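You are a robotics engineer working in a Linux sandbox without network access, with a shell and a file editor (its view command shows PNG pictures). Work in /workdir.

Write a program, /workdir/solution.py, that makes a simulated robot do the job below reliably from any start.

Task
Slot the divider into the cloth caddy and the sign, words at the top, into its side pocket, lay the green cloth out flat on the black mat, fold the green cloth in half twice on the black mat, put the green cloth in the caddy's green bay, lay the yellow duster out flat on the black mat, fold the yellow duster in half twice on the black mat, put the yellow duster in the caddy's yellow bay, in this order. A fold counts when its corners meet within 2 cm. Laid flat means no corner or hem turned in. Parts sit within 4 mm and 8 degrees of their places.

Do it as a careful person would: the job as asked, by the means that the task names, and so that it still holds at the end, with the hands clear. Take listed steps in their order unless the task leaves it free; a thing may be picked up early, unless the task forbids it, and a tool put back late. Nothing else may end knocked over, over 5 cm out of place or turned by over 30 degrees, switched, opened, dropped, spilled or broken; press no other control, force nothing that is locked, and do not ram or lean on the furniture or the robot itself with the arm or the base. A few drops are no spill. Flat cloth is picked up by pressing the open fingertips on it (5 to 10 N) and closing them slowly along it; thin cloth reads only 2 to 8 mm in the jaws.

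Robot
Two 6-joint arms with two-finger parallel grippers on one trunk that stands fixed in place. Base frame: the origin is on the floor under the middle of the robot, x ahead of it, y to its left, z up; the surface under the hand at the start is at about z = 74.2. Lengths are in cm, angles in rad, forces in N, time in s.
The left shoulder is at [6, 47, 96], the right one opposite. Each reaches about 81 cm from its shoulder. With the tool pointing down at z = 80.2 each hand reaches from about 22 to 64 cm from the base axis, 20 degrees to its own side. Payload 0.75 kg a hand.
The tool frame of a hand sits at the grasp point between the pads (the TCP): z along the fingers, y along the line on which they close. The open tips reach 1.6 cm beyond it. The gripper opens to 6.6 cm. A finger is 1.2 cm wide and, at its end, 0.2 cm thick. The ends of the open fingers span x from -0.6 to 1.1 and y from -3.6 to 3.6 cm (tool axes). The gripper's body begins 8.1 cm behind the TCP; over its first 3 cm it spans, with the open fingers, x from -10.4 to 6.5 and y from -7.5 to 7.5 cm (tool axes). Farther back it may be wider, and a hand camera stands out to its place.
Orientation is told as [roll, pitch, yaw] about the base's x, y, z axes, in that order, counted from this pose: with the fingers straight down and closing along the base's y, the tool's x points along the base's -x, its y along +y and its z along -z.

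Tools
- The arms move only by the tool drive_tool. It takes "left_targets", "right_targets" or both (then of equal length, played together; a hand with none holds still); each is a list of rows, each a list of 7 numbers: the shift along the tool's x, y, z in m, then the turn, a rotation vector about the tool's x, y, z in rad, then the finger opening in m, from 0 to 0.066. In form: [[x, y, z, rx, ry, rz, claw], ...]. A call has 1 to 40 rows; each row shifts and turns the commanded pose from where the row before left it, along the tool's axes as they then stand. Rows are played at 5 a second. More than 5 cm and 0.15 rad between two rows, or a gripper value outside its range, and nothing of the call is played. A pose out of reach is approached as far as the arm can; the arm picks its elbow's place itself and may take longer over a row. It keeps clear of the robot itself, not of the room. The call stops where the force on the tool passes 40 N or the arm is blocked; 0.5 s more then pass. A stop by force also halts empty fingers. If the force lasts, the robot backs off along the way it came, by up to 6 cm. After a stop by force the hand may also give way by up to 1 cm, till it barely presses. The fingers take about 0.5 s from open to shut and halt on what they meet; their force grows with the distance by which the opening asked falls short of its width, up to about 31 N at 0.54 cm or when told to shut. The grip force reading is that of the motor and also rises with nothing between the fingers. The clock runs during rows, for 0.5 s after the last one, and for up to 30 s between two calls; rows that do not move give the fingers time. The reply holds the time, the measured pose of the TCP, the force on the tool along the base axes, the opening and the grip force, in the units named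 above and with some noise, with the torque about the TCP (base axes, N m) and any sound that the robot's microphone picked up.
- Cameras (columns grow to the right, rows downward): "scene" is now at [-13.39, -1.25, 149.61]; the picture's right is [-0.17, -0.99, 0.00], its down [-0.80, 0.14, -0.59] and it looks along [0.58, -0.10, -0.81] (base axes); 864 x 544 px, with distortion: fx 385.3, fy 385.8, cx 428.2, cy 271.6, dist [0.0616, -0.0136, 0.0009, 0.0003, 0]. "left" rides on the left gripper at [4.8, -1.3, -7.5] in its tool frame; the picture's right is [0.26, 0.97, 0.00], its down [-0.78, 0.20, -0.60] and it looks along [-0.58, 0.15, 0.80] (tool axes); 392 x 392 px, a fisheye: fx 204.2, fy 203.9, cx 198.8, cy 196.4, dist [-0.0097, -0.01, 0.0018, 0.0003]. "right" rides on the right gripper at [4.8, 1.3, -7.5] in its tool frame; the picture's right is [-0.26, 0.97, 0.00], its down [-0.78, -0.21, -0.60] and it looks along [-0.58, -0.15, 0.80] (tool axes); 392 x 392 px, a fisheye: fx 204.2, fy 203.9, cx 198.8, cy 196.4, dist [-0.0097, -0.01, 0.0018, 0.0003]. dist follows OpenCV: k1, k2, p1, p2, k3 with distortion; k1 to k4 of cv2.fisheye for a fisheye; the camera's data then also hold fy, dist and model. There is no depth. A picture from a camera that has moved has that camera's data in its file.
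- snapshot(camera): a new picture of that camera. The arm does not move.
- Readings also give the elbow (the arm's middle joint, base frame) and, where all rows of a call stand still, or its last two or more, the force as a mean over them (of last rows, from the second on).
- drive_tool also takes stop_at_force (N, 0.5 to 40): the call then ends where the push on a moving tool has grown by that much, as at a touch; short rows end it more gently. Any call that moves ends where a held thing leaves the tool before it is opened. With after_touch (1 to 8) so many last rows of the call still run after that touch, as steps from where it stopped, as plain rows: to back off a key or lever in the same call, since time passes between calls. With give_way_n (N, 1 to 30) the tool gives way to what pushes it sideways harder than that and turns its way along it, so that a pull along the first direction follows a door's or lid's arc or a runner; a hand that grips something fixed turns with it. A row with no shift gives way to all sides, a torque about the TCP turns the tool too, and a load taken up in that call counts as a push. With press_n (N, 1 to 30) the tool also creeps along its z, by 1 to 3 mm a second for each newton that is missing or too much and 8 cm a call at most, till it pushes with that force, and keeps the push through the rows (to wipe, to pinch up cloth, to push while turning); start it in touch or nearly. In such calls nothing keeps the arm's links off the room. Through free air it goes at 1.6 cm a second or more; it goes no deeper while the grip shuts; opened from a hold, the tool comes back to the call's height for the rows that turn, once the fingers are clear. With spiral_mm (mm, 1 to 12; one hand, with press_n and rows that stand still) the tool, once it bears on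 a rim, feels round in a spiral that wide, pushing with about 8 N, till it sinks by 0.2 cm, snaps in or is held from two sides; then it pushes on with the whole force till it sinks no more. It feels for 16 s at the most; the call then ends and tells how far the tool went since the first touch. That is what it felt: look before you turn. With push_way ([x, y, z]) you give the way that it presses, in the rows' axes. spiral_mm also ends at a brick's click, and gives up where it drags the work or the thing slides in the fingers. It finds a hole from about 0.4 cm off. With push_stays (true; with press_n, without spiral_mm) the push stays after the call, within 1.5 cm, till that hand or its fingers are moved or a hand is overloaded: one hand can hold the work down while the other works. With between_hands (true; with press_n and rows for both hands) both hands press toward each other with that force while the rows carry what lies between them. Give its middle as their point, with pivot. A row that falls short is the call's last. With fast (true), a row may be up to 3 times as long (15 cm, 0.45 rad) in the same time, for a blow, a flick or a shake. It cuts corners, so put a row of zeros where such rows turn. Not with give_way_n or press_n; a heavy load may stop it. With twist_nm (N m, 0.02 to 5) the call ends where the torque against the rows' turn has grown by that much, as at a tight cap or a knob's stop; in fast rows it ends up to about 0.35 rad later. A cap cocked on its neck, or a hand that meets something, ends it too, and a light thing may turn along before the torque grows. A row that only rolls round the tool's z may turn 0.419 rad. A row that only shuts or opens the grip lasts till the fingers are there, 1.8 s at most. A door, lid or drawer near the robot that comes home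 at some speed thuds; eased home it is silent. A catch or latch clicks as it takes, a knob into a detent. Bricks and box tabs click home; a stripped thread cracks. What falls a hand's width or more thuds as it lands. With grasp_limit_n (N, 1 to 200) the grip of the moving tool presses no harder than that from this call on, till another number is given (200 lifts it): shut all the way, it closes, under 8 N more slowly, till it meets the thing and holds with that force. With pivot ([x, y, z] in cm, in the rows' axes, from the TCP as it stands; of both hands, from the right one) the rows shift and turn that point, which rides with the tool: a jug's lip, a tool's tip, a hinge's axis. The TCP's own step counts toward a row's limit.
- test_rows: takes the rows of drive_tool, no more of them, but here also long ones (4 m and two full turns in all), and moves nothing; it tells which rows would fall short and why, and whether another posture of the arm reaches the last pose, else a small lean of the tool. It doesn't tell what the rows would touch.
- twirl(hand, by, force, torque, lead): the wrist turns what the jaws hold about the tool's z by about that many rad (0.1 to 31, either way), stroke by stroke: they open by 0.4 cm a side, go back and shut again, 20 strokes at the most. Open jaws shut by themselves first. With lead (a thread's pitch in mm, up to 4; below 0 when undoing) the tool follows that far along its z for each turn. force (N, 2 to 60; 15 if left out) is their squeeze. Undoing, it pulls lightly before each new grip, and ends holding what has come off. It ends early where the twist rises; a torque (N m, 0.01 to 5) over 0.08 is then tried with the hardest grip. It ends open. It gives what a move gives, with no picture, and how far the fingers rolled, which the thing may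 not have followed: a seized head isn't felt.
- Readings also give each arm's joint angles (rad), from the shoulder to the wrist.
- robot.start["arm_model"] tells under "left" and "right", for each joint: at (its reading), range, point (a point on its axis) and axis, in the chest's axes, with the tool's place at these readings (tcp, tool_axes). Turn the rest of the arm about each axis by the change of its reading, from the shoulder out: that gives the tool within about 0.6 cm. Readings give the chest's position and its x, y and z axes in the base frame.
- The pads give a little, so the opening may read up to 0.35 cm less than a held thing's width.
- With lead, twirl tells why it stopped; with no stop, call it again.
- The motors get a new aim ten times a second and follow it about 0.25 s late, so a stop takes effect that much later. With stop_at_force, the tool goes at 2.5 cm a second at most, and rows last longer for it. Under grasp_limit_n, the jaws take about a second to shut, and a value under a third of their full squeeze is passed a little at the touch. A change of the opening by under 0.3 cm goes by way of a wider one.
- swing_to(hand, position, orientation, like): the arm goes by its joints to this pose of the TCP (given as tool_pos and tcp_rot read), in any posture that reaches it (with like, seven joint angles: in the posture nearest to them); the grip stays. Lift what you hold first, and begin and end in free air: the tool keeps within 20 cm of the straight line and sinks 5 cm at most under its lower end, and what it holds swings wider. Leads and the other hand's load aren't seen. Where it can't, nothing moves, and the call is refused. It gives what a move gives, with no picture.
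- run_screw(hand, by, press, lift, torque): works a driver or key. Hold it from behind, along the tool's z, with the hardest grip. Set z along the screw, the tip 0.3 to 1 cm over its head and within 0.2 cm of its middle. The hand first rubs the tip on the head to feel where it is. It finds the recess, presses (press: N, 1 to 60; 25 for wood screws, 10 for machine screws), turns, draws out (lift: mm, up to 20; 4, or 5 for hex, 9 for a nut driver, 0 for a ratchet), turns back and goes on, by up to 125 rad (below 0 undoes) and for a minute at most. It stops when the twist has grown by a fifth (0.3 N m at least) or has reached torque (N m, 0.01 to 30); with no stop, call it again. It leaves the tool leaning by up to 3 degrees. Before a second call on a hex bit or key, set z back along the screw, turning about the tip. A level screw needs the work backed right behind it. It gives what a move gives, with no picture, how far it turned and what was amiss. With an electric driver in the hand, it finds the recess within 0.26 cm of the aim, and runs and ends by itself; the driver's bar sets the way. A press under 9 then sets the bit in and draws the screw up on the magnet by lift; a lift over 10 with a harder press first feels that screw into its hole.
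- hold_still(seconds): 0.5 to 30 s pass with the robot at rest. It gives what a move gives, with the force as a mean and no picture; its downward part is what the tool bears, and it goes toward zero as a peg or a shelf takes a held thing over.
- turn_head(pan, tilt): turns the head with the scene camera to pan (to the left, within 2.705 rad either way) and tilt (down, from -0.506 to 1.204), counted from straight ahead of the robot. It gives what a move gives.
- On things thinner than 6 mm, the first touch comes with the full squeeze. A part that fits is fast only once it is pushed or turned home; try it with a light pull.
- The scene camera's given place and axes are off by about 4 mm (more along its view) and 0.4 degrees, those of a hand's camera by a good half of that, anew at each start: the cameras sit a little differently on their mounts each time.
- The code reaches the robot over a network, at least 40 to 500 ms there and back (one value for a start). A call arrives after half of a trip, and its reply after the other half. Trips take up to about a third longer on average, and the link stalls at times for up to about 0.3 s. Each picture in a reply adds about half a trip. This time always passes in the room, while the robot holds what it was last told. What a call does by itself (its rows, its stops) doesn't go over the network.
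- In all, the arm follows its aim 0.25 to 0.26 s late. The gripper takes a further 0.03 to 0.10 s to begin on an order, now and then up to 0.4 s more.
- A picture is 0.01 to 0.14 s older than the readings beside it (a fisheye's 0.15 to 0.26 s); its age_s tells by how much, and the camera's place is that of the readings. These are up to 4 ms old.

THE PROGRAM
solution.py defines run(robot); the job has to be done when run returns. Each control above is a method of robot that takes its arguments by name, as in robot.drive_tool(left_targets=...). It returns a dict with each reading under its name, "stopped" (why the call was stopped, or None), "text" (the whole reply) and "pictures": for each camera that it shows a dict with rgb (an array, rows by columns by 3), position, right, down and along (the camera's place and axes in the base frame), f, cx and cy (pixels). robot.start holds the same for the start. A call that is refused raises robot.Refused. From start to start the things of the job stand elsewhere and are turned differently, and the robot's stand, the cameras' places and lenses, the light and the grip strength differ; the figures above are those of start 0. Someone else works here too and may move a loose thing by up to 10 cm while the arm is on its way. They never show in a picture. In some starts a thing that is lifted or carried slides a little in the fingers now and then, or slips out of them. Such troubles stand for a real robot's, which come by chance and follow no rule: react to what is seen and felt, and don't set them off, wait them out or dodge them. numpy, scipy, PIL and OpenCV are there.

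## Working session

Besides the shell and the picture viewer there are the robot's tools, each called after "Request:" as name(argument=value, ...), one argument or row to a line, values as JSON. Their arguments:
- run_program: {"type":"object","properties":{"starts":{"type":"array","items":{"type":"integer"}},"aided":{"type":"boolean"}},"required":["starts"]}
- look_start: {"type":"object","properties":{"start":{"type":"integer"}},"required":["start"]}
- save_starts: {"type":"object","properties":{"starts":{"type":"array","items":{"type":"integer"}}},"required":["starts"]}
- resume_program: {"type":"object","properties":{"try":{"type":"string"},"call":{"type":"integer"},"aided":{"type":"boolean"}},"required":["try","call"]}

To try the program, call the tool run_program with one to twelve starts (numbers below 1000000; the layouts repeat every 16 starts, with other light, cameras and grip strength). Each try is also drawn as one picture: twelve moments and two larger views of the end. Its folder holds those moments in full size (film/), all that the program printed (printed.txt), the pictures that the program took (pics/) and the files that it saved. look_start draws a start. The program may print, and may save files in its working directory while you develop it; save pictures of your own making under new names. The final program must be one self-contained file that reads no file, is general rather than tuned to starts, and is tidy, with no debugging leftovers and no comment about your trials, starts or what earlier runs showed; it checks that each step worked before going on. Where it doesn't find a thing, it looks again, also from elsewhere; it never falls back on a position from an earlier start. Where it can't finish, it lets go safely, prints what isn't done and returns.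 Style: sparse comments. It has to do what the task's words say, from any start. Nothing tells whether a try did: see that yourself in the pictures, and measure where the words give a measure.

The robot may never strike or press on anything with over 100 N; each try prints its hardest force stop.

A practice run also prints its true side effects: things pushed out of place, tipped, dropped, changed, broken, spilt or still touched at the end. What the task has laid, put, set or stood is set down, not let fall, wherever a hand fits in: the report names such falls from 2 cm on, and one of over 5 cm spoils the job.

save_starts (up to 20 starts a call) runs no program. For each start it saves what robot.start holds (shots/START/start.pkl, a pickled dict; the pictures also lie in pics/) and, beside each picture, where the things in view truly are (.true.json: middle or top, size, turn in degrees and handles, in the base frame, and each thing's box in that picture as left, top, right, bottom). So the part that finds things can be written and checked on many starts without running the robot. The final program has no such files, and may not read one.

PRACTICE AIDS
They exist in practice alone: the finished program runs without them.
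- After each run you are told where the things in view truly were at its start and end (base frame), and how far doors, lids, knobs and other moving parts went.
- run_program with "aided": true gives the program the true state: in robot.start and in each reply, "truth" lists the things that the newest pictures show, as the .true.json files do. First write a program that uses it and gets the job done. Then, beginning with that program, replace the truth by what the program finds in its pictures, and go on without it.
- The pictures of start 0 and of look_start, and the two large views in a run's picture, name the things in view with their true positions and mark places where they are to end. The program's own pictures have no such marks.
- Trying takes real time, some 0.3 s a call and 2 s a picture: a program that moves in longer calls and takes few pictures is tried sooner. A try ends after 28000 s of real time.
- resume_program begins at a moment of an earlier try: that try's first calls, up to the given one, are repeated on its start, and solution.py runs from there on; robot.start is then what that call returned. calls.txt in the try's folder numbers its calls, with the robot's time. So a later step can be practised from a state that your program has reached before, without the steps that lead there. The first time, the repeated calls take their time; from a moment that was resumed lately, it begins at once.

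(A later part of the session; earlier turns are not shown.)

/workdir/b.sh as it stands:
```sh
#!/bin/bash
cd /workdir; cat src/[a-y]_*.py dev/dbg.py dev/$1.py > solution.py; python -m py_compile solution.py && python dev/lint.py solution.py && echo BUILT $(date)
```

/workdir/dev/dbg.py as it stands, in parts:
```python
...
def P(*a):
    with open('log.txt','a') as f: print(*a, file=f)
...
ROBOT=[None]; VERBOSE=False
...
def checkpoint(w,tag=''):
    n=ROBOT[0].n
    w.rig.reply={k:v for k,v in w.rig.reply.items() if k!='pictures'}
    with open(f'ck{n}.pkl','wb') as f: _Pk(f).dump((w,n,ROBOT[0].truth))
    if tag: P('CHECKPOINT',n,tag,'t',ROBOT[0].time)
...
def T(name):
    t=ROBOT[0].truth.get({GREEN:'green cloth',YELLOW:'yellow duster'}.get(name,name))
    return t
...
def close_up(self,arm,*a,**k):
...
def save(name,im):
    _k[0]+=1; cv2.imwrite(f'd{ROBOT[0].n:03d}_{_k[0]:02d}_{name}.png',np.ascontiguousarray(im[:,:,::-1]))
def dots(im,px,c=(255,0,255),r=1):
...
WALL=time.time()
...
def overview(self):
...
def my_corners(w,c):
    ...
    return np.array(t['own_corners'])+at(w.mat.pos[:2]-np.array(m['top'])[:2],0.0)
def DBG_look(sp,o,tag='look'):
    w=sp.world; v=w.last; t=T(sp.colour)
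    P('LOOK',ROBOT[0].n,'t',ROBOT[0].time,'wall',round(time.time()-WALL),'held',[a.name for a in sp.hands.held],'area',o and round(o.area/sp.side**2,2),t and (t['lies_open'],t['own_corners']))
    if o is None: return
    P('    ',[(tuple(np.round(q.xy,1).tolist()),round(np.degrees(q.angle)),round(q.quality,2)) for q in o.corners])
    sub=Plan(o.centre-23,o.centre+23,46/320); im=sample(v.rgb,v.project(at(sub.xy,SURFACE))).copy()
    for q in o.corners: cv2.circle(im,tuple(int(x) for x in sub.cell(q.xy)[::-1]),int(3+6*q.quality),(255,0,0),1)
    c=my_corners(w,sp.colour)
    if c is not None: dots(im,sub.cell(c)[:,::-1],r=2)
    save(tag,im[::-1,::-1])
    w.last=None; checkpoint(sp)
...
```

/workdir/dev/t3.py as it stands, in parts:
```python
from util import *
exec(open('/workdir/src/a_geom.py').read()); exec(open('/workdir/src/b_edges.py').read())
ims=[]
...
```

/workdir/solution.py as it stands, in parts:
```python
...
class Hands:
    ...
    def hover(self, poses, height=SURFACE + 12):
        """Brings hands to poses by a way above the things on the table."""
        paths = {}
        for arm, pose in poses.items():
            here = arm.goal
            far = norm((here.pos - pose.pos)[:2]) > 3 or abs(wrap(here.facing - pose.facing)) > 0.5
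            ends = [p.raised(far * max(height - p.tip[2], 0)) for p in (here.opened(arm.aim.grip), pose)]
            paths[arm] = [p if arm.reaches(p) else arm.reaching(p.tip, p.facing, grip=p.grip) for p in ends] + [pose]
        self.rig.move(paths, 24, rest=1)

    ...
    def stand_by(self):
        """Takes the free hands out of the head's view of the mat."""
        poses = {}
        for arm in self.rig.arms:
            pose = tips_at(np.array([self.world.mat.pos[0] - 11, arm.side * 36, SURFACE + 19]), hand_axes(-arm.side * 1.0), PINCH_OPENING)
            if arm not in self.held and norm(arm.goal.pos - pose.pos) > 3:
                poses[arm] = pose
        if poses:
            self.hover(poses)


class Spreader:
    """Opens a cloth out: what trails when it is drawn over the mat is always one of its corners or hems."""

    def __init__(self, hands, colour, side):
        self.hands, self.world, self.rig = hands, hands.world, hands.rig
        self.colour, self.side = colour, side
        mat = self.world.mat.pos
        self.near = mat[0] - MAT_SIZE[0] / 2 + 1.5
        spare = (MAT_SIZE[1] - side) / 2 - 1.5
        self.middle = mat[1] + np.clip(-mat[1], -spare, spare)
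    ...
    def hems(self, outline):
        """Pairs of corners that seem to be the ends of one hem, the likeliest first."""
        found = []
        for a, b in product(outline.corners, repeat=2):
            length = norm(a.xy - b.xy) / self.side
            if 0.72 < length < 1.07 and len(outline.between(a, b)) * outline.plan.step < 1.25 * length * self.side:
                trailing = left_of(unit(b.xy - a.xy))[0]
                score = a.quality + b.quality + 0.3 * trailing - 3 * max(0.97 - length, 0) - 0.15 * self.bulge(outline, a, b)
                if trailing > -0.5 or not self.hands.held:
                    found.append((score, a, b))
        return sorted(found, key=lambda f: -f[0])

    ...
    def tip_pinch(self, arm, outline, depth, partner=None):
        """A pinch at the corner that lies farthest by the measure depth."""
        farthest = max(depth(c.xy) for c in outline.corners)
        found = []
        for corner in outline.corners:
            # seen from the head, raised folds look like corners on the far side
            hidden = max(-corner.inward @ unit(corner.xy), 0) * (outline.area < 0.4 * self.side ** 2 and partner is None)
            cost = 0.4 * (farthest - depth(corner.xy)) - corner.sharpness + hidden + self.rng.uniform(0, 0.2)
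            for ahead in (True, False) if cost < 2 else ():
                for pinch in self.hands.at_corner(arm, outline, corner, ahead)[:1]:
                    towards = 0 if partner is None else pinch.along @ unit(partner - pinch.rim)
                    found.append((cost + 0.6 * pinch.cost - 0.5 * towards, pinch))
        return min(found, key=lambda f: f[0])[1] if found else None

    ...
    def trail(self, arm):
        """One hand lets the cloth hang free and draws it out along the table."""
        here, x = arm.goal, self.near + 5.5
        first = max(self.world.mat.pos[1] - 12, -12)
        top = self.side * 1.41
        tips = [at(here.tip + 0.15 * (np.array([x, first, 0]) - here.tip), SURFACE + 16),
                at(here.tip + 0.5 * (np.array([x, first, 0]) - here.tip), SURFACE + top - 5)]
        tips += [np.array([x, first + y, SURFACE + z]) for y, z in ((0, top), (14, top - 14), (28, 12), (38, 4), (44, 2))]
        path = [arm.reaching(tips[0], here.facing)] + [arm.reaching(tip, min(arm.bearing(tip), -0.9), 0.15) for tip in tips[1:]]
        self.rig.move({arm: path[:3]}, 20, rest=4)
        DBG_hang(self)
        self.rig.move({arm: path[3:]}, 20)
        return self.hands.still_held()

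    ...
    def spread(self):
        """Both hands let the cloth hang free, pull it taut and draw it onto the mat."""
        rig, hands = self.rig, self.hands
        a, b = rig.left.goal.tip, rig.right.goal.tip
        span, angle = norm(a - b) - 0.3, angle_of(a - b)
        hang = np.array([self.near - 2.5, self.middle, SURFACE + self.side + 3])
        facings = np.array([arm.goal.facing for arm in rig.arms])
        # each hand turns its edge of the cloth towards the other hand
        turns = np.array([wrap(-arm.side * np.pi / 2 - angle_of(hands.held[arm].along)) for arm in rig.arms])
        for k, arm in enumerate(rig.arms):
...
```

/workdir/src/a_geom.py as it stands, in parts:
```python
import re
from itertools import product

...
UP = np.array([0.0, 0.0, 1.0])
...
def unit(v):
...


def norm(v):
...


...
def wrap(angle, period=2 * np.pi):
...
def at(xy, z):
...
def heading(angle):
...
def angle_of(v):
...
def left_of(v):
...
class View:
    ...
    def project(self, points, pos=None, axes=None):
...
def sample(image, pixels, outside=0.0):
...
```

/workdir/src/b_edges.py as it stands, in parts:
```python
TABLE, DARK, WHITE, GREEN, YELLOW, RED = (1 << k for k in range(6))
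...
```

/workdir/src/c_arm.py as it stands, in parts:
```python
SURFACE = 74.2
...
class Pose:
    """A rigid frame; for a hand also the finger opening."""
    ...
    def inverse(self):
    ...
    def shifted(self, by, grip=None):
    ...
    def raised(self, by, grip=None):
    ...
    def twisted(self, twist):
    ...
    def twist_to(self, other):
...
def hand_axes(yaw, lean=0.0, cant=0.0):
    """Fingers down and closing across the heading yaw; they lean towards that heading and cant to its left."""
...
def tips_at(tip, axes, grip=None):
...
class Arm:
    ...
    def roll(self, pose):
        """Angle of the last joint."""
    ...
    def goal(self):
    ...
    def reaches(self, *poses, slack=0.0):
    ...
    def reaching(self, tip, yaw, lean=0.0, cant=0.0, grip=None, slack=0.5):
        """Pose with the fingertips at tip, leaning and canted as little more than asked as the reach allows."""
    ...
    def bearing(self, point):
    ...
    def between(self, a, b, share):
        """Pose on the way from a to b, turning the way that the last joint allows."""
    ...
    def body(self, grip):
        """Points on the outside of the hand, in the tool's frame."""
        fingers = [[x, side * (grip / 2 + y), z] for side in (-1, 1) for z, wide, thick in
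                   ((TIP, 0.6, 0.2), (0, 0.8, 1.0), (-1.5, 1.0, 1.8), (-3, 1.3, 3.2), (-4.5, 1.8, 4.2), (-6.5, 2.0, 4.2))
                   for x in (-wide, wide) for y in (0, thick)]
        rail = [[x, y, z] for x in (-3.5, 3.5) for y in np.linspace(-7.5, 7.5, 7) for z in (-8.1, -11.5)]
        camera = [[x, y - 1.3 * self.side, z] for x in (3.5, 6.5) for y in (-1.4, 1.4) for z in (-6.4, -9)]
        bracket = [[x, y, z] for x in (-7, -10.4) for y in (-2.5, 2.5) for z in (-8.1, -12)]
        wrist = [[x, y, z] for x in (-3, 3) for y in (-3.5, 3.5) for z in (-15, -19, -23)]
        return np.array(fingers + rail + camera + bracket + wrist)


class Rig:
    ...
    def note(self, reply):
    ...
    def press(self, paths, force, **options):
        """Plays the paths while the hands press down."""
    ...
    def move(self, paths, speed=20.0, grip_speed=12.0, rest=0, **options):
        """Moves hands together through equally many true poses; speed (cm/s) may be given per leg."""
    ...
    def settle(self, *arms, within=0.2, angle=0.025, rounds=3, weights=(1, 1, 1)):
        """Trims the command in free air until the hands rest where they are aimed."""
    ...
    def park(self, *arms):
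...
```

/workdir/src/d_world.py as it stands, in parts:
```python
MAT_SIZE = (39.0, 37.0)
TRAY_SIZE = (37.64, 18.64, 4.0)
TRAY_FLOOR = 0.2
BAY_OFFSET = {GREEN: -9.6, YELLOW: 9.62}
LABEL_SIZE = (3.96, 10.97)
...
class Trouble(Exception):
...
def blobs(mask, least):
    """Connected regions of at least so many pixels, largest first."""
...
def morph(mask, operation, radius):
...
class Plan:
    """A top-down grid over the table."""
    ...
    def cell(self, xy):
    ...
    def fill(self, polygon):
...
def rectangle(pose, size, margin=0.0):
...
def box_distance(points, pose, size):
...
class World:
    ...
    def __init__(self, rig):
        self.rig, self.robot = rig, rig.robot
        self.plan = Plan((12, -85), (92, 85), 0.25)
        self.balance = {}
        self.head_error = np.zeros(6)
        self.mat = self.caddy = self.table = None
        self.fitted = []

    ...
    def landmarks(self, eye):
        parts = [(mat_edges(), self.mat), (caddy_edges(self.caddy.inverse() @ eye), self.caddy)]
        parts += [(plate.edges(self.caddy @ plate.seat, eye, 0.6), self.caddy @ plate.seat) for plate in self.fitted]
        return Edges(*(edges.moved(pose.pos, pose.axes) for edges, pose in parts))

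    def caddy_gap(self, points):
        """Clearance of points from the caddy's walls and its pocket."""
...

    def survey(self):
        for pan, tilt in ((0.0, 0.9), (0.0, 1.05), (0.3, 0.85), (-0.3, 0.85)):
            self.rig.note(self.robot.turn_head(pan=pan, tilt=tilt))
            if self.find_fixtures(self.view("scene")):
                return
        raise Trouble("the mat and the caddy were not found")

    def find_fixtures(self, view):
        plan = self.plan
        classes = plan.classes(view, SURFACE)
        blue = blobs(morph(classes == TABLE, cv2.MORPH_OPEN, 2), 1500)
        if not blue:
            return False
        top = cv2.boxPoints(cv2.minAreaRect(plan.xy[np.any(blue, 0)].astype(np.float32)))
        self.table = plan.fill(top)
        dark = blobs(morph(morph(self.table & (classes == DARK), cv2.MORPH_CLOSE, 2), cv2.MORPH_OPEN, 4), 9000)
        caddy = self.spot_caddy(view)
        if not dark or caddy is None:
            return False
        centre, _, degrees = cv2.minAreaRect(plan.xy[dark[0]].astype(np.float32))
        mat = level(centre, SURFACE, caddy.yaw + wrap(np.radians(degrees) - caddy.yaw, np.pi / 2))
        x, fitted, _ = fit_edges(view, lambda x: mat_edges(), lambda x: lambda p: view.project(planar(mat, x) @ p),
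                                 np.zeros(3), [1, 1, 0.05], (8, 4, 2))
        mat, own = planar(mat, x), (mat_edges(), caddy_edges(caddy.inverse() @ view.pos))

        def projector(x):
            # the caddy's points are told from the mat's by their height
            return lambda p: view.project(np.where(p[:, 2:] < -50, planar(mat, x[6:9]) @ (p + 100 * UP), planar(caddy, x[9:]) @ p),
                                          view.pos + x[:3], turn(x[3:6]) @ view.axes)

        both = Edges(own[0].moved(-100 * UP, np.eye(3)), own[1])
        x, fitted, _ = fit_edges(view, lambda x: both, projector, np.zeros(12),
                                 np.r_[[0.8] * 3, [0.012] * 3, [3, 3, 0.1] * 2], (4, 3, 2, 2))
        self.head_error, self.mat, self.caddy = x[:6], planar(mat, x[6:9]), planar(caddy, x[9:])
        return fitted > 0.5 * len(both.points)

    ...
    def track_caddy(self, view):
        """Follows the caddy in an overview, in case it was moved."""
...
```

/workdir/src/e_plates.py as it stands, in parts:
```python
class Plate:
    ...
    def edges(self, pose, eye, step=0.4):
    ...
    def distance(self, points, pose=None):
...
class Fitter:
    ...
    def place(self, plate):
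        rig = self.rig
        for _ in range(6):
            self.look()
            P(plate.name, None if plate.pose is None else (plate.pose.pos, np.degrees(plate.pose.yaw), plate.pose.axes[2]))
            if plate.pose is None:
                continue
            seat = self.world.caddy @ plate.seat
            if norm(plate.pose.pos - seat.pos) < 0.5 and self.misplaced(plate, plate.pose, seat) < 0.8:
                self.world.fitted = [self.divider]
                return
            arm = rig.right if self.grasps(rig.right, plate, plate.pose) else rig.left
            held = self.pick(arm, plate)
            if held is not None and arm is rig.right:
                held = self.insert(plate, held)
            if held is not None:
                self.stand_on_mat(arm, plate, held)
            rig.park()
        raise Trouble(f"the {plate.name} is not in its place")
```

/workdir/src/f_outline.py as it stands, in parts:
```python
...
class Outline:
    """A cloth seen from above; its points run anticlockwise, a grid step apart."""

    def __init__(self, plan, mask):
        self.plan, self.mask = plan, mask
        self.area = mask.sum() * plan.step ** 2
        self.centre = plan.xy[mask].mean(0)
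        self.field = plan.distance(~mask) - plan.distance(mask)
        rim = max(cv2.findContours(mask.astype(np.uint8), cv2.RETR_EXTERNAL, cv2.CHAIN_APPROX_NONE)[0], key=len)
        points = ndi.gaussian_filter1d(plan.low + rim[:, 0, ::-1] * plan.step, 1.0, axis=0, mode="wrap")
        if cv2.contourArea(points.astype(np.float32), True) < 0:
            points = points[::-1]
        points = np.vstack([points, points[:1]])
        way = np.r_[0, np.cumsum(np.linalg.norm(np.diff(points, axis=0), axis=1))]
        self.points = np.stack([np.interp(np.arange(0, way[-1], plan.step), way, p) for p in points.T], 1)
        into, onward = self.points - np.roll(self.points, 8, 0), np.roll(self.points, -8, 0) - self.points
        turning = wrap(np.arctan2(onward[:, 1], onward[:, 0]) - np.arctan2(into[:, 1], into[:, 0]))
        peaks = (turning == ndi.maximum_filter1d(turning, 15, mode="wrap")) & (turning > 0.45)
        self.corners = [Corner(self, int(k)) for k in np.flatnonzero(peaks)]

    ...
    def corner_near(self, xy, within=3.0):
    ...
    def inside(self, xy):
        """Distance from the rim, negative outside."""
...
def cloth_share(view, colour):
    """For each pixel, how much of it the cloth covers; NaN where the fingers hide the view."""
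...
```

```bash
cd /workdir && mkdir -p dev/old && cp src/*.py dev/old/ && cat > src/g_hands.py <<'E'


BITE = 2.7
PINCH_OPENING = 4.5
HOVER = 5.0
DECK, DECK_SIZE = Pose([0, 0, 60]), (31, 80, 62)
HAND_BLOCKS = (((0, 0, -0.7), (2.4, 8, 4.6)), ((0, 0, -5.5), (4, 12.9, 5.2)), ((0, 0, -9.8), (7, 15, 3.4)),
               ((-6.8, 0, -11), (7.6, 6, 5.9)), ((5, 0, -7.7), (3, 5.4, 2.6)), ((0, 0, -17), (6, 7, 12)))


class Mishap(Exception):
    """The cloth slipped, or was not where it had been seen."""


class Pinch:
    """A place for the open fingertips; the hand's picture is checked within radius of point."""

    def __init__(self, arm, pose, point, radius, along=None, cost=0.0):
        self.arm, self.pose, self.point, self.radius, self.along, self.cost = arm, pose, point, radius, along, cost
        self.outer, self.offset = 0.0, 0.0


def gap(*hands):
    """Clearance between two hands, each given as its arm and pose."""
    return min(box_distance(pose @ arm.body(pose.grip), other @ Pose(centre), size)
               for (arm, pose), (_, other) in (hands, hands[::-1]) for centre, size in HAND_BLOCKS)


def cant_towards(direction, facing, cant):
    return cant * np.sign(direction @ left_of(heading(facing)))


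class Hands:
    """Seeing, pinching, carrying and letting go of cloth."""

    def __init__(self, world):
        self.world, self.rig = world, world.rig
        self.held, self.missed = {}, []

    def seen(self, view, colour, plan, z):
        return sample(cloth_share(view, colour), view.project(at(plan.xy, z)), np.nan)

    def outline(self, colour, height=0.15):
        """The cloth as the head sees it, or None."""
        world, plan = self.world, self.world.plan
        view = world.overview()
        world.track_caddy(view)
        label = plan.fill(rectangle(world.bay(colour), LABEL_SIZE, 0.8))
        mask = (self.seen(view, colour, plan, SURFACE + height) > 0.45) & ~label
        for blob in blobs(morph(mask, cv2.MORPH_CLOSE, 1), 700):
            if world.table[blob].mean() > 0.4:
                return Outline(plan, ndi.binary_fill_holes(blob), SURFACE + height)
        return None

    def look(self, colour, height=0.15):
        self.stand_by()
        outline = self.outline(colour, height)
        if outline is None and not self.held:
            self.rig.park()
            for pan, tilt in ((0.0, 0.0), (0.45, 0.0), (-0.45, 0.0), (0.0, 0.25)):
                self.world.glance(pan, tilt)
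                outline = outline or self.outline(colour, height)
            self.world.glance(0.0, 0.0)
        DBG_look(self, colour, outline)
        if outline is None:
            raise Mishap("the cloth is not in sight")
        return outline

    def room(self, arm, pose):
        """Clearance of a hand from the caddy, what stands in it, the wall and the robot."""
        world, points = self.world, pose @ arm.body(pose.grip)
        plates = [plate.distance(points, world.caddy @ plate.seat) for plate in world.fitted]
        return min(plates + [world.caddy_gap(points), world.mat.pos[0] + 30 - points[:, 0].max(), box_distance(points, DECK, DECK_SIZE)])

    def fitting(self, arm, tip, yaw, opening, cant=0.0, leans=(0.1, 0.0, 0.2, -0.1, 0.3, -0.2, 0.4, -0.3, 0.5, -0.4, 0.6, -0.5)):
        """Poses with the open fingertips at tip that the arm reaches and has room for."""
        other = self.rig.other(arm)
        for lean in leans:
            pose = tips_at(tip, hand_axes(yaw, lean, cant), opening)
            if arm.reaches(pose.raised(-0.7), pose, slack=0.4) and arm.reaches(pose.raised(HOVER + 1)) and self.room(arm, pose) > 0.8:
                if other not in self.held or gap((arm, pose), (other, other.goal.opened(0.0))) > 3.0:
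                    yield abs(lean - 0.05) + 0.1 * abs(arm.roll(pose)), pose

    def edge_pinches(self, arm, outline, corner, ahead, offsets=(1.5, 2.2, 3.0, 4.0, 5.0)):
        """Ways of pinching an edge beside a corner with one fingertip on the cloth, the best first."""
        along = corner.ahead if ahead else corner.behind
        found = []
        for skew in (0, 0.2, -0.2, 0.4, -0.4):
            across = heading(angle_of(along) + skew + (np.pi / 2 if ahead else -np.pi / 2))
            for offset in offsets:
                rim = outline.rim(corner.xy + offset * along, across)
                if rim is not None and outline.inside(rim + BITE * across) > 1.0:
                    break
            else:
                continue
            tip = at(rim + (BITE - PINCH_OPENING / 2) * across, SURFACE)
            if box_distance(tip[None], self.world.caddy, TRAY_SIZE) < 0 or tip[0] < self.world.edge + 2:
                continue
            extra = 2 * abs(skew) + 0.3 * abs(offset - offsets[0]) + sum(norm(rim - spot) < 3 for spot in self.missed)
            for flip in (0, np.pi):
                for cost, pose in islice(self.fitting(arm, tip, angle_of(along) + skew + flip, PINCH_OPENING), 4):
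                    pinch = Pinch(arm, pose, rim, 5.5, heading(angle_of(along) + skew), cost + extra + 0.1 * flip)
                    pinch.outer, pinch.offset = -np.sign(across @ pose.axes[:2, 1]), offset
                    found.append(pinch)
        return sorted(found, key=lambda p: p.cost)

    def ridge_pinches(self, arm, tip, along, radius, opening=4.0):
        """Ways of raising a ridge that runs through tip, with both fingertips on the cloth, the best first."""
        found = [Pinch(arm, pose, tip[:2], radius, along, cost + 0.1 * flip) for flip in (0, np.pi)
                 for cost, pose in islice(self.fitting(arm, tip, angle_of(along) + flip, opening), 5)]
        return sorted(found, key=lambda p: p.cost)

    @staticmethod
    def together(first, second):
        pairs = sorted(product(first[:12], second[:12]), key=lambda p: p[0].cost + p[1].cost)
        return next((list(pair) for pair in pairs if gap(*((p.arm, p.pose) for p in pair)) > 3.5), None)

    def hover(self, poses, height=SURFACE + 12):
        """Brings hands to poses by a way above the things on the table."""
        paths = {}
        for arm, pose in poses.items():
            here = arm.goal
            far = norm((here.pos - pose.pos)[:2]) > 3 or abs(wrap(here.facing - pose.facing)) > 0.5
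            ends = [p.raised(far * max(height - p.tip[2], 0)) for p in (here.opened(arm.aim.grip), pose)]
            paths[arm] = [p if arm.reaches(p) else arm.reaching(p.tip, p.facing, grip=p.grip) for p in ends] + [pose]
        self.carry(paths, 24, rest=1)

    def locate(self, pinch, outline, colour):
        """How far the hand's picture puts the cloth from where it is expected."""
        arm, point = pinch.arm, pinch.point
        view = self.world.close_up(arm, learn=False)
        own = view.tool.twist_to(arm.pose) * [1, 1, 0, 0, 0, 1]
        if not pinch.radius:
            return own
        patch = Plan(point - pinch.radius, point + pinch.radius, 0.2 + pinch.radius / 100)
        share = self.seen(view, colour, patch, outline.z)
        known = np.isfinite(share) & (np.linalg.norm(patch.xy - point, axis=-1) < pinch.radius)
        known &= np.abs(outline.inside(patch.xy)) < (5.5 if pinch.radius < 6 else 2.0)
        if known.sum() < 200:
            return own
        shift = np.zeros(2)
        for step, count in ((0.3, 8), (0.06, 4)):
            shifts = shift + step * np.array(list(product(range(-count, count + 1), repeat=2)))
            expected = np.clip(0.5 + 3 * outline.inside(patch.xy[known] - shifts[:, None]), 0, 1)
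            misfit = np.abs(expected - share[known]).mean(1) + 0.008 * (shifts ** 2).sum(1)
            shift = shifts[misfit.argmin()]
        P('   locate', arm.name, shift, own[:2], view.fitted, round(misfit.min(), 3), known.sum()); DBG_aim(view, point, outline, shift)
        if misfit.min() > 0.2 or norm(shift) > (2.0 if pinch.radius < 6 else 1.2):
            self.missed.append(point)
            raise Mishap("the cloth is not where it was seen")
        return own + np.r_[shift, 0, 0, 0, 0]

    def reach_for(self, pinches, outline, colour, within):
        """Brings the open fingertips onto the cloth."""
        self.hover({p.arm: p.pose.raised(HOVER) for p in pinches})
        for p in pinches:
            p.pose = p.pose.twisted(self.locate(p, outline, colour))
        self.carry({p.arm: p.pose.raised(1.3) for p in pinches}, 10, rest=1)
        self.rig.settle(*(p.arm for p in pinches), within=within, angle=within / 8, rounds=int(0.45 / within), weights=(1, 1, 0.4))
        self.carry({p.arm: p.pose.raised(-0.4) for p in pinches}, 4)

    def take(self, pinches, outline, colour, within=0.2):
        self.reach_for(pinches, outline, colour, within)
        rows = {}
        for p in pinches:
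            aim, grips = p.arm.aim, np.r_[[p.pose.grip] * 2, np.linspace(p.pose.grip, 0, 10)[1:], 0, 0]
            rows[p.arm] = [aim.shifted(aim.axes[:, 0] * 0.012 * (k % 2), grip) for k, grip in enumerate(grips)]
        self.grasped(pinches, self.rig.press(rows, 6.5))

    def grasped(self, pinches, stopped):
        for p in pinches:
            P('   pinched', p.arm.name, p.arm.width, 'at', p.point, p.arm.pose.tip - p.pose.tip, ROBOT[0].time)
            self.held[p.arm] = p
        self.missed += [p.point for p in pinches]
        self.check(stopped)
        self.carry({p.arm: p.arm.pose.raised(2.5, 0.0) for p in pinches}, 8)
        self.missed = []

    def check(self, stopped):
        lost = [arm for arm in self.held if arm.width < 0.05 or "left the tool" in (stopped or "") and f"({arm.name} hand)" in stopped]
        for arm in lost:
            del self.held[arm]
        if lost or stopped:
            raise Mishap("the cloth slipped" if lost else stopped)

    def carry(self, paths, speed, **options):
        self.check(self.rig.move(paths, speed, **options))

    def let_go(self, *arms, pat=False):
        """Sets pinched edges down: the inner fingertip stays while the outer one strokes the hem out."""
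        rig, paths = self.rig, {}
        if not arms:
            return
        rig.move({arm: arm.goal.raised(SURFACE + 0.1 - arm.goal.tip[2]) for arm in arms}, 8)
        for arm in arms:
            here = arm.goal
            outward = unit(at(here.axes[:, 1], 0.0)) * self.held.pop(arm).outer
            opened = here.shifted(outward * 1.75 + UP * 1.75 * abs(here.axes[2, 1]), 3.5)
            paths[arm] = [opened, opened.raised(3.5)]
            for ahead in (0.2, 1.1) if pat else ():
                spot = here.shifted(outward * ahead, 0.0)
                paths[arm] += [spot.raised(2.5), spot.raised(-0.6), spot.raised(-0.6), spot.raised(2.5)]
            paths[arm].append(paths[arm][-1].raised(3))
        rig.move(paths, 8, grip_speed=4)

    def recover(self):
        """Sets down on the mat whatever is still held."""
        rig, mat = self.rig, self.world.mat.pos
        free = [arm for arm in rig.arms if arm not in self.held]
        if free:
            rig.move({arm: arm.goal.raised(max(SURFACE + 8 - arm.goal.tip[2], 0), PINCH_OPENING) for arm in free}, 10)
        for attempt in range(2):
            try:
                self.stand_by()
                paths = {}
                for arm in self.held:
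                    here, end = arm.goal, mat[:2] + (4, arm.side * (12 if len(self.held) > 1 else 3))
                    if here.tip[2] > SURFACE + 3.5 or box_distance(here.tip[None], self.world.mat, (*MAT_SIZE, 9)) > 0:
                        paths[arm] = [arm.reaching(at(xy, z), here.facing, 0.1, grip=0.0) for xy, z in
                                      ((here.tip, max(here.tip[2], SURFACE + 18)), (end - (12, 0), SURFACE + 22), (end, SURFACE + 2))]
                if paths:
                    self.carry(paths, 15)
                break
            except Mishap:
                continue
        self.let_go(*self.held)

    def stand_by(self):
        """Takes the free hands out of the head's view of the mat."""
        poses = {}
        for arm in self.rig.arms:
            pose = tips_at(np.array([self.world.mat.pos[0] - 11, arm.side * 36, SURFACE + 19]), hand_axes(-arm.side * 1.0), PINCH_OPENING)
            if arm not in self.held and norm(arm.goal.pos - pose.pos) > 3:
                poses[arm] = pose
        if poses:
            self.hover(poses)

    def pair(self, middle, span, facings, angle=np.pi / 2, cant=0.0):
        """Poses of both hands holding a line; cant turns the fingers towards the robot."""
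        reach, poses = at(heading(angle), 0.0) * span / 2, []
        for arm, facing in zip(self.rig.arms, facings):
            lean = (0.15 + max(24 - span, 0) * 0.045) * np.cos(facing - angle - (arm.side + 1) * np.pi / 2)
            poses.append(arm.reaching(middle + arm.side * reach, facing, lean, cant_towards(-heading(0.0), facing, cant), 0.0))
        return poses

    def both(self, pairs, speed, **options):
        self.carry(dict(zip(self.rig.arms, zip(*pairs))), speed, **options)

    def span(self):
        return norm(self.rig.left.pose.tip - self.rig.right.pose.tip)

    def hang(self, middle, span):
        """Lifts what both hands hold and brings it across in front of the robot; gives the hands' headings."""
        arms = self.rig.arms
        a, b = (arm.goal.tip for arm in arms)
        start, angle = (a + b) / 2, angle_of(a - b)
        facings, turns = np.array([arm.goal.facing for arm in arms]), np.zeros(2)
        for k, arm in enumerate(arms):
            # each hand turns its part of the cloth towards the other hand, the way that its last joint allows
            end = wrap(facings[k] - arm.side * np.pi / 2 - angle_of(self.held[arm].along) - arm.bearing(middle))
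            turns[k] = end - wrap(facings[k] - arm.bearing(arm.goal.pos)) + arm.bearing(middle) - arm.bearing(arm.goal.pos)
        self.both([self.pair(at(start + (middle - start) * share, start[2] + (middle[2] - start[2]) * rise), span,
                             facings + turns * share, angle + (np.pi / 2 - angle) * share)
                   for share, rise in ((0.05, 0.3), (0.2, 0.6), (0.5, 0.85), (0.8, 0.97), (1, 1))], 18, rest=1)
        return facings + turns

    def over_edge(self, length, end, height):
        """Way (x, z, share of the cant) that draws a hanging cloth over the table's edge, which combs it straight."""
        edge, low = self.world.edge, max(0.45 * length, 6.5)
        return [(x, SURFACE + z, cant) for x, z, cant in (
            (edge - 3.5, length + 3, 0.5), (edge - 3.5, low, 1), (edge + 4, 0.6 * low, 1), (end - 4, height + 1, 1), (end, height, 1))]
E
cat > src/h_spread.py <<'E'


class Spreader:
    """Opens a cloth out: what trails when it is drawn over the mat is always one of its corners or hems."""

    def __init__(self, hands, colour, side):
        self.hands, self.world, self.rig = hands, hands.world, hands.rig
        self.colour, self.side = colour, side
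        mat = self.world.mat.pos
        self.near = mat[0] - MAT_SIZE[0] / 2 + 1.5
        spare = (MAT_SIZE[1] - side) / 2 - 1.5
        self.middle = mat[1] + np.clip(-mat[1], -spare, spare)
        self.rng = np.random.default_rng(0)
        self.doubtful, self.stale = [], 0

    def square(self, outline):
        """The four corners, anticlockwise from the near right one, if the cloth lies flat on the mat."""
        corners = sorted(outline.corners, key=lambda c: -c.quality)[:4]
        if len(corners) < 4 or corners[3].quality < 0.2 or outline.area < 0.93 * self.side ** 2:
            return None
        corners.sort(key=lambda c: angle_of(c.xy - outline.centre))
        for a, b in zip(corners, corners[1:] + corners[:1]):
            if abs(norm(a.xy - b.xy) - self.side + 0.3) > 1.3 or self.bulge(outline, a, b) > 1.3:
                return None
        return np.array([c.xy for c in corners]) if self.world.on_mat(outline) else None

    @staticmethod
    def bulge(outline, a, b):
        return np.abs((outline.between(a, b) - a.xy) @ left_of(unit(b.xy - a.xy))).max()

    def hems(self, outline):
        """Pairs of corners that seem to be the ends of one hem, the likeliest first."""
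        found = []
        for a, b in product(outline.corners, repeat=2):
            length = norm(a.xy - b.xy) / self.side
            if 0.72 < length < 1.07 and len(outline.between(a, b)) * outline.plan.step < 1.25 * length * self.side:
                nearness = left_of(unit(b.xy - a.xy))[0]
                score = a.quality + b.quality + 0.2 * abs(nearness) - 3 * max(0.97 - length, 0) - 0.15 * self.bulge(outline, a, b)
                score -= 0.5 * sum(norm(c.xy - xy) < 6 for c in (a, b) for xy in self.doubtful)
                if score > 0.3 and (nearness > -0.5 or not self.hands.held):
                    found.append((score + self.rng.uniform(0, 0.1), a, b))
        return sorted(found, key=lambda f: -f[0])

    def hem_pinches(self, outline):
        hands, rig = self.hands, self.rig
        held, hands.held, pair = hands.held, {}, None
        for score, a, b in self.hems(outline)[:3]:
            P('   hem', round(score, 2), a.xy, b.xy)
            left, right = (a, b) if a.xy[1] > b.xy[1] else (b, a)
            pair = pair or hands.together(hands.edge_pinches(rig.left, outline, left, left is a),
                                          hands.edge_pinches(rig.right, outline, right, right is a))
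        hands.held = held
        return pair

    def tip_pinch(self, arm, outline, depth, partner=None):
        """A pinch at the corner that lies farthest by the measure depth."""
        farthest = max((depth(c.xy) for c in outline.corners), default=0)
        found = []
        for corner in outline.corners:
            # seen from the head, raised folds look like corners on the far side
            hidden = max(-corner.inward @ unit(corner.xy), 0) * (outline.area < 0.4 * self.side ** 2 and partner is None)
            cost = 0.4 * (farthest - depth(corner.xy)) - corner.sharpness + hidden + self.rng.uniform(0, 0.2)
            # held exactly on its diagonal, a cloth hides one free corner under the other
            opposite = partner is not None and norm(corner.xy - partner) > self.side + 6.5
            for ahead in (True, False) if cost < 2 else ():
                options = {"offsets": (5.0, 6.0, 4.0)} if opposite else {}
                for pinch in self.hands.edge_pinches(arm, outline, corner, ahead, **options)[:1]:
                    towards = 0 if partner is None else pinch.along @ unit(partner - pinch.point)
                    found.append((cost + 0.6 * pinch.cost - 0.5 * towards, pinch))
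        return min(found, key=lambda f: f[0])[1] if found else None

    def any_pinch(self, outline):
        """A pinch somewhere on the cloth, for when no corner can be had."""
        hands, plan = self.hands, outline.plan
        spots = plan.xy[outline.field > min(2.5, 0.6 * outline.field.max())]
        for spot in spots[self.rng.permutation(len(spots))[:25]]:
            for arm, yaw in product(self.rig.arms, (0.0, np.pi / 2)):
                pinches = hands.ridge_pinches(arm, at(spot, SURFACE + 0.9), heading(self.world.caddy.yaw + yaw), 0.0, 5.5)
                if pinches and spot[0] > self.world.edge + 3:
                    return pinches[0]
        raise Mishap("the cloth is out of reach")

    def trail(self, arm):
        """One hand lets the cloth hang free and draws it out along the table."""
        hands, here, x = self.hands, arm.goal, self.near + 7.5
        top = self.side * 1.41
        if arm is self.rig.left:
            first, way = max(self.world.mat.pos[1] - 12, -12), ((0, top), (14, top - 14), (28, 12), (38, 4), (44, 2))
        else:
            first, way = self.world.mat.pos[1] + 10, ((-6, top), (0, top - 10), (-8, 14), (-16, 4), (-19, 2))
        tips = [np.array([x, first + y, SURFACE + z]) for y, z in way]
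        tips = [at(here.tip + share * (tips[0] - here.tip), SURFACE + z) for share, z in ((0.1, 16), (0.5, top - 5))] + tips
        path = [arm.reaching(tips[0], here.facing)]
        path += [arm.reaching(tip, -arm.side * max(abs(arm.bearing(tip)), 0.9), 0.15) for tip in tips[1:]]
        hands.carry({arm: path[:3]}, 20, rest=4)
        hands.carry({arm: path[3:]}, 20)
        if arm is self.rig.right:
            hands.let_go(arm)

    def spread(self):
        """Both hands let the cloth hang free, pull it taut and draw it onto the mat."""
        hands, arms = self.hands, self.rig.arms
        span = norm(arms[0].goal.tip - arms[1].goal.tip) - 0.3
        hang = np.array([self.near + 6, self.middle, SURFACE + self.side + 3])
        facings = hands.hang(hang, span)
        while span < 1.41 * self.side - 2:
            span += 2.0
            hands.both([hands.pair(hang, span, facings)], 8, rest=1)
            P('   span', round(span, 1), round(hands.span(), 1))
            if span - hands.span() > 0.8:
                break
        span = hands.span() - 0.6
        is_hem = abs(span + sum(p.offset for p in hands.held.values()) - self.side) < 3
        length = np.interp(span, [self.side - 2, 1.41 * self.side - 5], [self.side - 1.5, 0.75 * self.side])
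        # a pinched hem stays turned in unless it leads the way
        leading = np.array([hands.held[arm].outer * arm.goal.axes[0, 1] for arm in arms])
        towards = is_hem and (leading < 0).all()
        if towards:
            end = self.near + 3.5
            way = [(end + x, SURFACE + z, cant) for x, z, cant in (
                (length + 4, length + 2, -1), (length - 1, length - 2, -1), (0.6 * length, 0.58 * length, -1),
                (0.3 * length, 0.22 * length, -0.6), (3, 2.5, 0), (0, 1.2, 0))]
        else:
            end = self.near + length + 1.5
            way = [(x, z, cant * (x < end - 5)) for x, z, cant in hands.over_edge(length, end, 1.2)]
        middle = self.middle
        while middle < self.middle + 8 and hands.room(arms[1], hands.pair(at([end, middle], SURFACE), span, facings)[1].opened(4.5)) < 1.0:
            middle += 0.5
        pairs = [hands.pair(np.array([x, middle, z]), span, facings, cant=0.3 * cant) for x, z, cant in way]
        P('   spread', round(span, 1), 'hem', is_hem, 'leading', leading, 'middle', middle)
        hands.both(pairs[:1], 15, rest=3)
        hands.both(pairs[1:], [20] * (len(pairs) - 2) + [10])
        self.doubtful = [arm.goal.tip[:2] for arm, lead in zip(arms, leading) if (lead < 0) != towards]
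        if is_hem:
            hands.let_go(*arms, pat=True)

    def open_further(self, outline):
        hands, rig, held = self.hands, self.rig, list(self.hands.held)
        share = outline.area / self.side ** 2
        self.stale = 0 if share > 0.8 else self.stale
        pinches = self.hem_pinches(outline) if share > 0.48 and len(held) != 1 and self.stale < 2 else None
        if pinches:
            self.stale += 1
            hands.let_go(*held)
            hands.take(pinches, outline, self.colour)
            return self.spread()
        if held:
            keeper = min(held[::-1], key=lambda arm: hands.held[arm].offset > 3.5 or not hands.held[arm].outer)
            hold = keeper.goal.tip[:2]
            hands.let_go(*(arm for arm in held if arm is not keeper))
            pinch = self.tip_pinch(rig.other(keeper), outline, (lambda xy: -xy[0]) if len(held) > 1 else lambda xy: norm(xy - hold), hold)
            if pinch is None or norm(pinch.point - hold) < 14:
                return hands.let_go(keeper)
            hands.take([pinch], outline, self.colour)
            return self.spread()
        self.stale = 0
        pinch = len(hands.missed) < 2 and self.tip_pinch(rig.left, outline, lambda xy: 0.0) or self.any_pinch(outline)
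        hands.take([pinch], outline, self.colour)
        return self.trail(pinch.arm)

    def lay_flat(self, suits):
        """Gives the outline and the corners of the flat cloth, once they suit what follows."""
        hands = self.hands
        for _ in range(20):
            try:
                outline = hands.look(self.colour)
                corners = None if hands.held or self.doubtful else self.square(outline)
                if corners is not None and suits(corners):
                    return outline, corners
                self.open_further(outline)
            except Mishap as mishap:
                P('   MISHAP', mishap)
                hands.recover()
        raise Trouble("it could not be laid out flat")
E
cat > src/i_fold.py <<'E'


class Folder:
    """Folds by pinching along the middle: the halves hang together and are drawn down onto the mat."""

    def __init__(self, spreader, thickness):
        self.spreader, self.hands, self.world, self.rig = spreader, spreader.hands, spreader.world, spreader.rig
        self.colour, self.side, self.thickness = spreader.colour, spreader.side, thickness
        self.spine = heading(0.0)

    def box(self, outline):
        """The outline's four corners, anticlockwise, beginning with the two that end the last fold's spine."""
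        points = cv2.boxPoints(cv2.minAreaRect(outline.points.astype(np.float32)))
        points = sorted(points, key=lambda p: wrap(angle_of(p - outline.centre) - angle_of(self.spine) - np.pi / 2))
        corners = [outline.corner_near(p, 2.0) for p in points]
        return np.array([p if c is None else c.xy for p, c in zip(points, corners)])

    def release(self, arms, opening=2.4):
        """Opens the hands without moving the finger under the spine, and draws them back along the fingers."""
        paths = {}
        for arm in arms:
            here = arm.goal
            opened = here.shifted(here.axes[:, 1] * np.sign(here.axes[2, 1]) * opening / 2, opening)
            paths[arm] = [opened, opened.shifted(-3 * here.axes[:, 2]), opened.shifted(-4 * here.axes[:, 2] + 3 * UP, opening + 1.5)]
        self.hands.held.clear()
        self.rig.move(paths, 8, grip_speed=4)

    def middle_pinches(self, corners, inset=2.2):
        near_right, far_right, far_left, near_left = corners
        left, right = (near_left + far_left) / 2, (near_right + far_right) / 2
        along = unit(left - right)
        return self.hands.together(*(self.hands.ridge_pinches(arm, at(end - arm.side * inset * along, SURFACE), -arm.side * along, 16)
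                                     for arm, end in zip(self.rig.arms, (left, right))))

    def fold_once(self, outline, corners):
        hands, spreader, length = self.hands, self.spreader, self.side / 2 - 1.5
        pinches = self.middle_pinches(corners)
        span = norm(pinches[0].pose.tip - pinches[1].pose.tip) - 0.3
        hands.take(pinches, outline, self.colour, 0.1)
        DBG_note(self, 'nip1')
        facings = hands.hang(np.array([spreader.near + 6, spreader.middle, SURFACE + length + 3]), span)
        way = hands.over_edge(length, spreader.near + length + 4, 1.3)
        pairs = [hands.pair(np.array([x, spreader.middle, z]), span, facings, cant=0.45 * cant) for x, z, cant in way]
        hands.both(pairs[:1], 12, rest=3)
        hands.both(pairs[1:], 10, rest=1)
        DBG_note(self, 'laid1')
        self.release(self.rig.arms)
        self.spine = heading(0.0)

    def lift(self, arm, height):
        here = arm.goal
        return [arm.reaching(at(here.tip, SURFACE + z), here.facing, 0.1, grip=0.0) for z in (6, height)]

    def fold_again(self, outline):
        hands, arm, length = self.hands, self.rig.right, self.side / 2 - 1.5
        corners = self.box(outline)
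        spine, hem = corners[2:].mean(0), corners[:2].mean(0)
        along = unit(left_of(corners[3] - corners[2] + corners[0] - corners[1]))
        along *= np.sign(along @ (spine - hem))
        pinches = hands.ridge_pinches(arm, at((spine + hem) / 2 - X.aside * along, SURFACE + self.thickness), along, 16)
        if not pinches:
            raise Mishap("the cloth is out of reach")
        hands.take(pinches[:1], outline, self.colour, 0.1)
        DBG_note(self, 'nip2')
        y = self.world.mat.pos[1]
        if X.edge:
            self.spine, facing = heading(0.0), np.pi / 2
            way = [([x, y - 2, z], cant) for x, z, cant in hands.over_edge(length, self.spreader.near + length + 4, 1.3 + 2 * self.thickness)]
        else:
            self.spine, facing = heading(-np.pi / 2), 0.0
            way = [([42, y + 8 - s, SURFACE + z], cant) for s, z, cant in (
                (0, length + 3, 1), (0.5, length + 0.7, 1), (5.5, 0.8 * length, 1), (10, 0.5 * length, 1), (length + 1.5, 0.25 * length + 0.7, 1),
                (length + 4, 1.3 + 2 * self.thickness, 1))]
        path = [arm.reaching(np.array(tip), facing, 0.1, cant_towards(-self.spine, facing, 0.45 * cant), 0.0) for tip, cant in way]
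        hands.carry({arm: self.lift(arm, length + 3) + path[:1]}, 12, rest=3)
        DBG_note(self, 'hang2')
        hands.carry({arm: path[1:]}, 10, rest=1)
        DBG_note(self, 'laid2')
        self.release([arm])

    def take_spine(self, outline, arm, bite=2.0, opening=3.6, cant=0.38):
        """One fingertip comes down on the spine while the other slides in under it."""
        hands, corners = self.hands, self.box(outline)
        middle, along = corners[2:].mean(0), unit(corners[3] - corners[2])
        inward = left_of(along)
        upper = middle + bite * inward
        tip = at(upper - inward * opening / 2 * np.cos(cant), SURFACE + opening / 2 * np.sin(cant) + 0.1)
        options = [option for yaw in (angle_of(along), angle_of(-along))
                   for option in islice(hands.fitting(arm, tip, yaw, opening, cant_towards(inward, yaw, cant)), 1)]
        if not options:
            raise Mishap("the cloth is out of reach")
        pinch = Pinch(arm, min(options, key=lambda o: o[0])[1], middle, 12)
        hands.reach_for([pinch], outline, self.colour, 0.15)
        DBG_shot(self, arm, 're1')
        start = pinch.pose.raised(-0.4)
        closed = start.shifted(at(inward * np.cos(cant), -np.sin(cant)) * opening / 2, 0.0)
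        stopped = self.rig.move({arm: closed}, 4, grip_speed=2.5, rest=2)
        DBG_shot(self, arm, 're2')
        hands.grasped([pinch], stopped)
        return np.sign(inward @ left_of(heading(pinch.pose.facing)))

    def stow(self, outline):
        """Draws the cloth by its spine over the caddy's rim into the bay."""
        hands, arm, length = self.hands, self.rig.right, self.side / 2 - 1
        side = self.take_spine(outline, arm)
        bay = self.world.bay(self.colour)
        facing, height = bay.yaw + (side < 0) * np.pi, 1.3 + 2 * self.thickness
        path = [arm.reaching(bay @ [0, y, z], facing, 0.1, side * cant, 0.0) for y, z, cant in (
            (13.5, length + 2.5, 0.2), (12, length + 1, 0.3), (5, 0.75 * length, 0.3), (-2.5, 5, 0.3), (-6.1, height + 0.5, 0.25), (-6.1, height, 0.25))]
        hands.carry({arm: self.lift(arm, length + 3) + path[:1]}, 12, rest=3)
        DBG_note(self, 'hang3')
        P('   room', [round(hands.room(arm, p), 1) for p in path])
        hands.carry({arm: path[1:]}, 8, rest=1)
        DBG_note(self, 'laid3')
        self.release([arm])
E
cat > /tmp/ed.py <<'E'
exec(open('/workdir/dev/ed.py').read())
sub('src/a_geom.py','from itertools import product','from itertools import islice, product')
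sub('src/c_arm.py','bracket = [[x, y, z] for x in (-7, -10.4) for y in (-2.5, 2.5) for z in (-8.1, -12)]','bracket = [[x, y, z] for x in (-7, -10.6) for y in (-3, 0, 3) for z in (-8.1, -11, -14)]')
sub('src/f_outline.py','''    def __init__(self, plan, mask):
        self.plan, self.mask = plan, mask''','''    def __init__(self, plan, mask, z):
        self.plan, self.mask, self.z = plan, mask, z''')
sub('src/d_world.py','''        self.mat = self.caddy = self.table = None
''','''        self.mat = self.caddy = self.table = self.edge = self.gaze = None
''')
sub('src/d_world.py','''    def survey(self):
        for pan, tilt in ((0.0, 0.9), (0.0, 1.05), (0.3, 0.85), (-0.3, 0.85)):
            self.rig.note(self.robot.turn_head(pan=pan, tilt=tilt))
''','''    def bay(self, colour):
        return self.caddy @ Pose([BAY_OFFSET[colour], 0, TRAY_FLOOR])

    def on_mat(self, outline):
        return (np.abs(self.mat.inverse() @ at(outline.points, SURFACE))[:, :2] < np.array(MAT_SIZE) / 2).all()

    def glance(self, pan, tilt):
        self.rig.note(self.robot.turn_head(pan=self.gaze[0] + pan, tilt=min(self.gaze[1] + tilt, 1.2)))

    def survey(self):
        for self.gaze in ((0.0, 0.9), (0.0, 1.05), (0.3, 0.85), (-0.3, 0.85)):
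            self.glance(0.0, 0.0)
''')
sub('src/d_world.py','''        self.table = plan.fill(top)
''','''        self.table = plan.fill(top)
        self.edge = plan.xy[self.table & (np.abs(plan.xy[..., 1]) < 15), 0].min()
''')
sub('src/d_world.py','''        parts += [(plate.edges(self.caddy @ plate.seat, eye, 0.6), self.caddy @ plate.seat) for plate in self.fitted]''','''        parts += [(plate.edges(self.caddy @ plate.seat, eye, 0.6), self.caddy @ plate.seat) for plate in self.fitted[:1]]''')
sub('src/e_plates.py','self.world.fitted = [self.divider]','self.world.fitted.append(plate)')
s=open('dev/dbg.py').read()
a=s.index('def DBG_look'); 
s=s[:a]+'''def DBG_look(h,colour,o,tag='look'):
    w=h.world; v=w.last; t=T(colour)
    P('LOOK',ROBOT[0].n,'t',ROBOT[0].time,'wall',round(time.time()-WALL),'held',[a.name for a in h.held],'area',o and round(o.area/28**2,2),t and (t['lies_open'],t['own_corners']))
    if o is None: return
    P('    ',[(tuple(np.round(q.xy,1).tolist()),round(np.degrees(q.angle)),round(q.quality,2)) for q in o.corners])
    sub=Plan(o.centre-23,o.centre+23,46/320); im=sample(v.rgb,v.project(at(sub.xy,SURFACE))).copy()
    for q in o.corners: cv2.circle(im,tuple(int(x) for x in sub.cell(q.xy)[::-1]),int(3+6*q.quality),(255,0,0),1)
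    c=my_corners(w,colour)
    if c is not None: dots(im,sub.cell(c)[:,::-1],r=2)
    save(tag,im[::-1,::-1]); keep(v,c,colour,tag)
    w.last=None; checkpoint(TOP[0])
TOP=[None]
def keep(v,c,colour,tag):
    with open(f'h{ROBOT[0].n:03d}_{tag}.pkl','wb') as f: pickle.dump(({k:x for k,x in v.__dict__.items() if k!='tool'},c,colour),f)
def DBG_aim(view,point,o,shift):
    im=view.rgb.copy(); dots(im,view.project(at(o.points[::2]+shift,o.z)),r=0)
    dots(im,view.project(at(point+shift,SURFACE)),(255,0,0),3)
    save('aim',im[:320,36:356])
def DBG_shot(f,arm,tag):
    v=f.world.view(arm.name); save(tag,v.rgb[:320,36:356][::-1,::-1]); keep(v,my_corners(f.world,f.colour),f.colour,tag+arm.name)
def record(f,tag,**k):
    c=my_corners(f.world,f.colour)
    d=dict(tag=tag,n=ROBOT[0].n,t=ROBOT[0].time,colour='gy'[f.colour==YELLOW],c=None if c is None else np.round(c,2).tolist(),tips=[np.round(a.pose.tip,2).tolist() for a in f.rig.arms],w=[a.width for a in f.rig.arms],**k)
    with open('rec.jsonl','a') as g: print(json.dumps(d),file=g)
def DBG_note(f,tag):
    w=f.world; v=w.overview(); c=my_corners(w,f.colour); w.last=None
    im=v.rgb.copy()
    if c is not None: dots(im,v.project(c))
    save(tag,im[130:450,290:610]); record(f,tag)
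def DBG_hand(sp,arm,tag):
    v=sp.world.close_up(arm,learn=False); keep(v,my_corners(sp.world,sp.colour),sp.colour,tag+arm.name)
    save(tag,v.rgb[:320,36:356][::-1,::-1])
START=int(re.findall(r'start(\\d+)',os.getcwd()+'start0')[0])
class X: edge=START%2; aside=0.0
def measure(f,tag,o=None):
    c=my_corners(f.world,f.colour); t=T(f.colour)
    if c is None: return
    box=None if o is None else np.round(sorted(cv2.minAreaRect(o.points.astype(np.float32))[1]),1)
    if tag=='flat': r='open %.2f sides %s z %s'%(t['lies_open'],np.round([norm(c[k]-c[k-1]) for k in range(4)],1),np.round(c[:,2]-74.2,1))
    elif tag=='f1':
        pairs=min((((0,1),(2,3)),((0,3),(1,2))),key=lambda p:sum(norm(c[a]-c[b]) for a,b in p))
        pairs=sorted([sorted([c[a],c[b]],key=lambda q:q[2]) for a,b in pairs],key=lambda p:-p[0][1])
        r='WORST %.1f '%max(norm(a-b) for a,b in pairs)+' '.join(str(np.round(b-a,1)) for a,b in pairs)
    else:
        d=c[np.argsort(c[:,2])]
        r='XY %.1f 3d %.1f '%(max(norm((a-b)[:2]) for a in c for b in c),max(norm(a-b) for a in c for b in c))+' '.join(str(np.round(q-d[0],1)) for q in d[1:])
    ref=f.world.mat.pos if tag!='stow' else f.world.bay(f.colour).pos
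    P('M','gy'[f.colour==YELLOW],tag,ROBOT[0].n,'t%d'%ROBOT[0].time,r,'box',box,'at',np.round((c.mean(0)-ref)[:2],1))
    record(f,tag,box=None if box is None else box.tolist(),spine=f.spine.tolist(),edge=int(X.edge),aside=X.aside)
def peek(f,o,tag,arms):
    cs=f.box(o); h=f.hands; poses={}
    for a in arms:
        if tag=='f1': xy=max(cs[:2],key=lambda q:a.side*q[1])
        else:
            c=my_corners(f.world,f.colour); xy=min(cs,key=lambda q:norm(q-c.mean(0)[:2])) if c is not None else cs[0]
        yaw=-a.side*0.9
        poses[a]=a.reaching(at(xy-1.5*heading(yaw),SURFACE+4),yaw,0.0,0,6.6)
    h.hover(poses)
    for a in arms: DBG_hand(f,a,'peek'+tag)
def cloth(h,colour,f=None,stage=0):
    if f is None: f=Folder(Spreader(h,colour,28.0),0.3 if colour==GREEN else 0.15)
    sp=f.spreader; TOP[0]=f
    for attempt in range(3):
        try:
            if stage<1:
                o,c=sp.lay_flat(f.middle_pinches); measure(f,'flat',o)
                f.fold_once(o,c)
            if stage<2:
                o=h.look(colour,0.15+f.thickness); measure(f,'f1',o); peek(f,o,'f1',h.rig.arms); h.stand_by()
                f.fold_again(o)
            o=h.look(colour,0.15+2*f.thickness); measure(f,'f2',o); peek(f,o,'f2',[h.rig.right])
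            f.stow(o)
            h.rig.park(); DBG_note(f,'end'); measure(f,'stow'); return True
        except Mishap as m:
            P('M MISHAP',ROBOT[0].n,m); h.recover(); stage=0
'''
open('dev/dbg.py','w').write(s)
E
python /tmp/ed.py && ./b.sh p_x
```

```text
Traceback (most recent call last):
  File "/tmp/ed.py", line 2, in <module>
    sub('src/a_geom.py','from itertools import product','from itertools import islice, product')
    ~~~^^^^^^^^^^^^^^^^^^^^^^^^^^^^^^^^^^^^^^^^^^^^^^^^^^^^^^^^^^^^^^^^^^^^^^^^^^^^^^^^^^^^^^^^^
  File "<string>", line 2, in sub
FileNotFoundError: [Errno 2] No such file or directory: '/workdir/src/src/a_geom.py'
```

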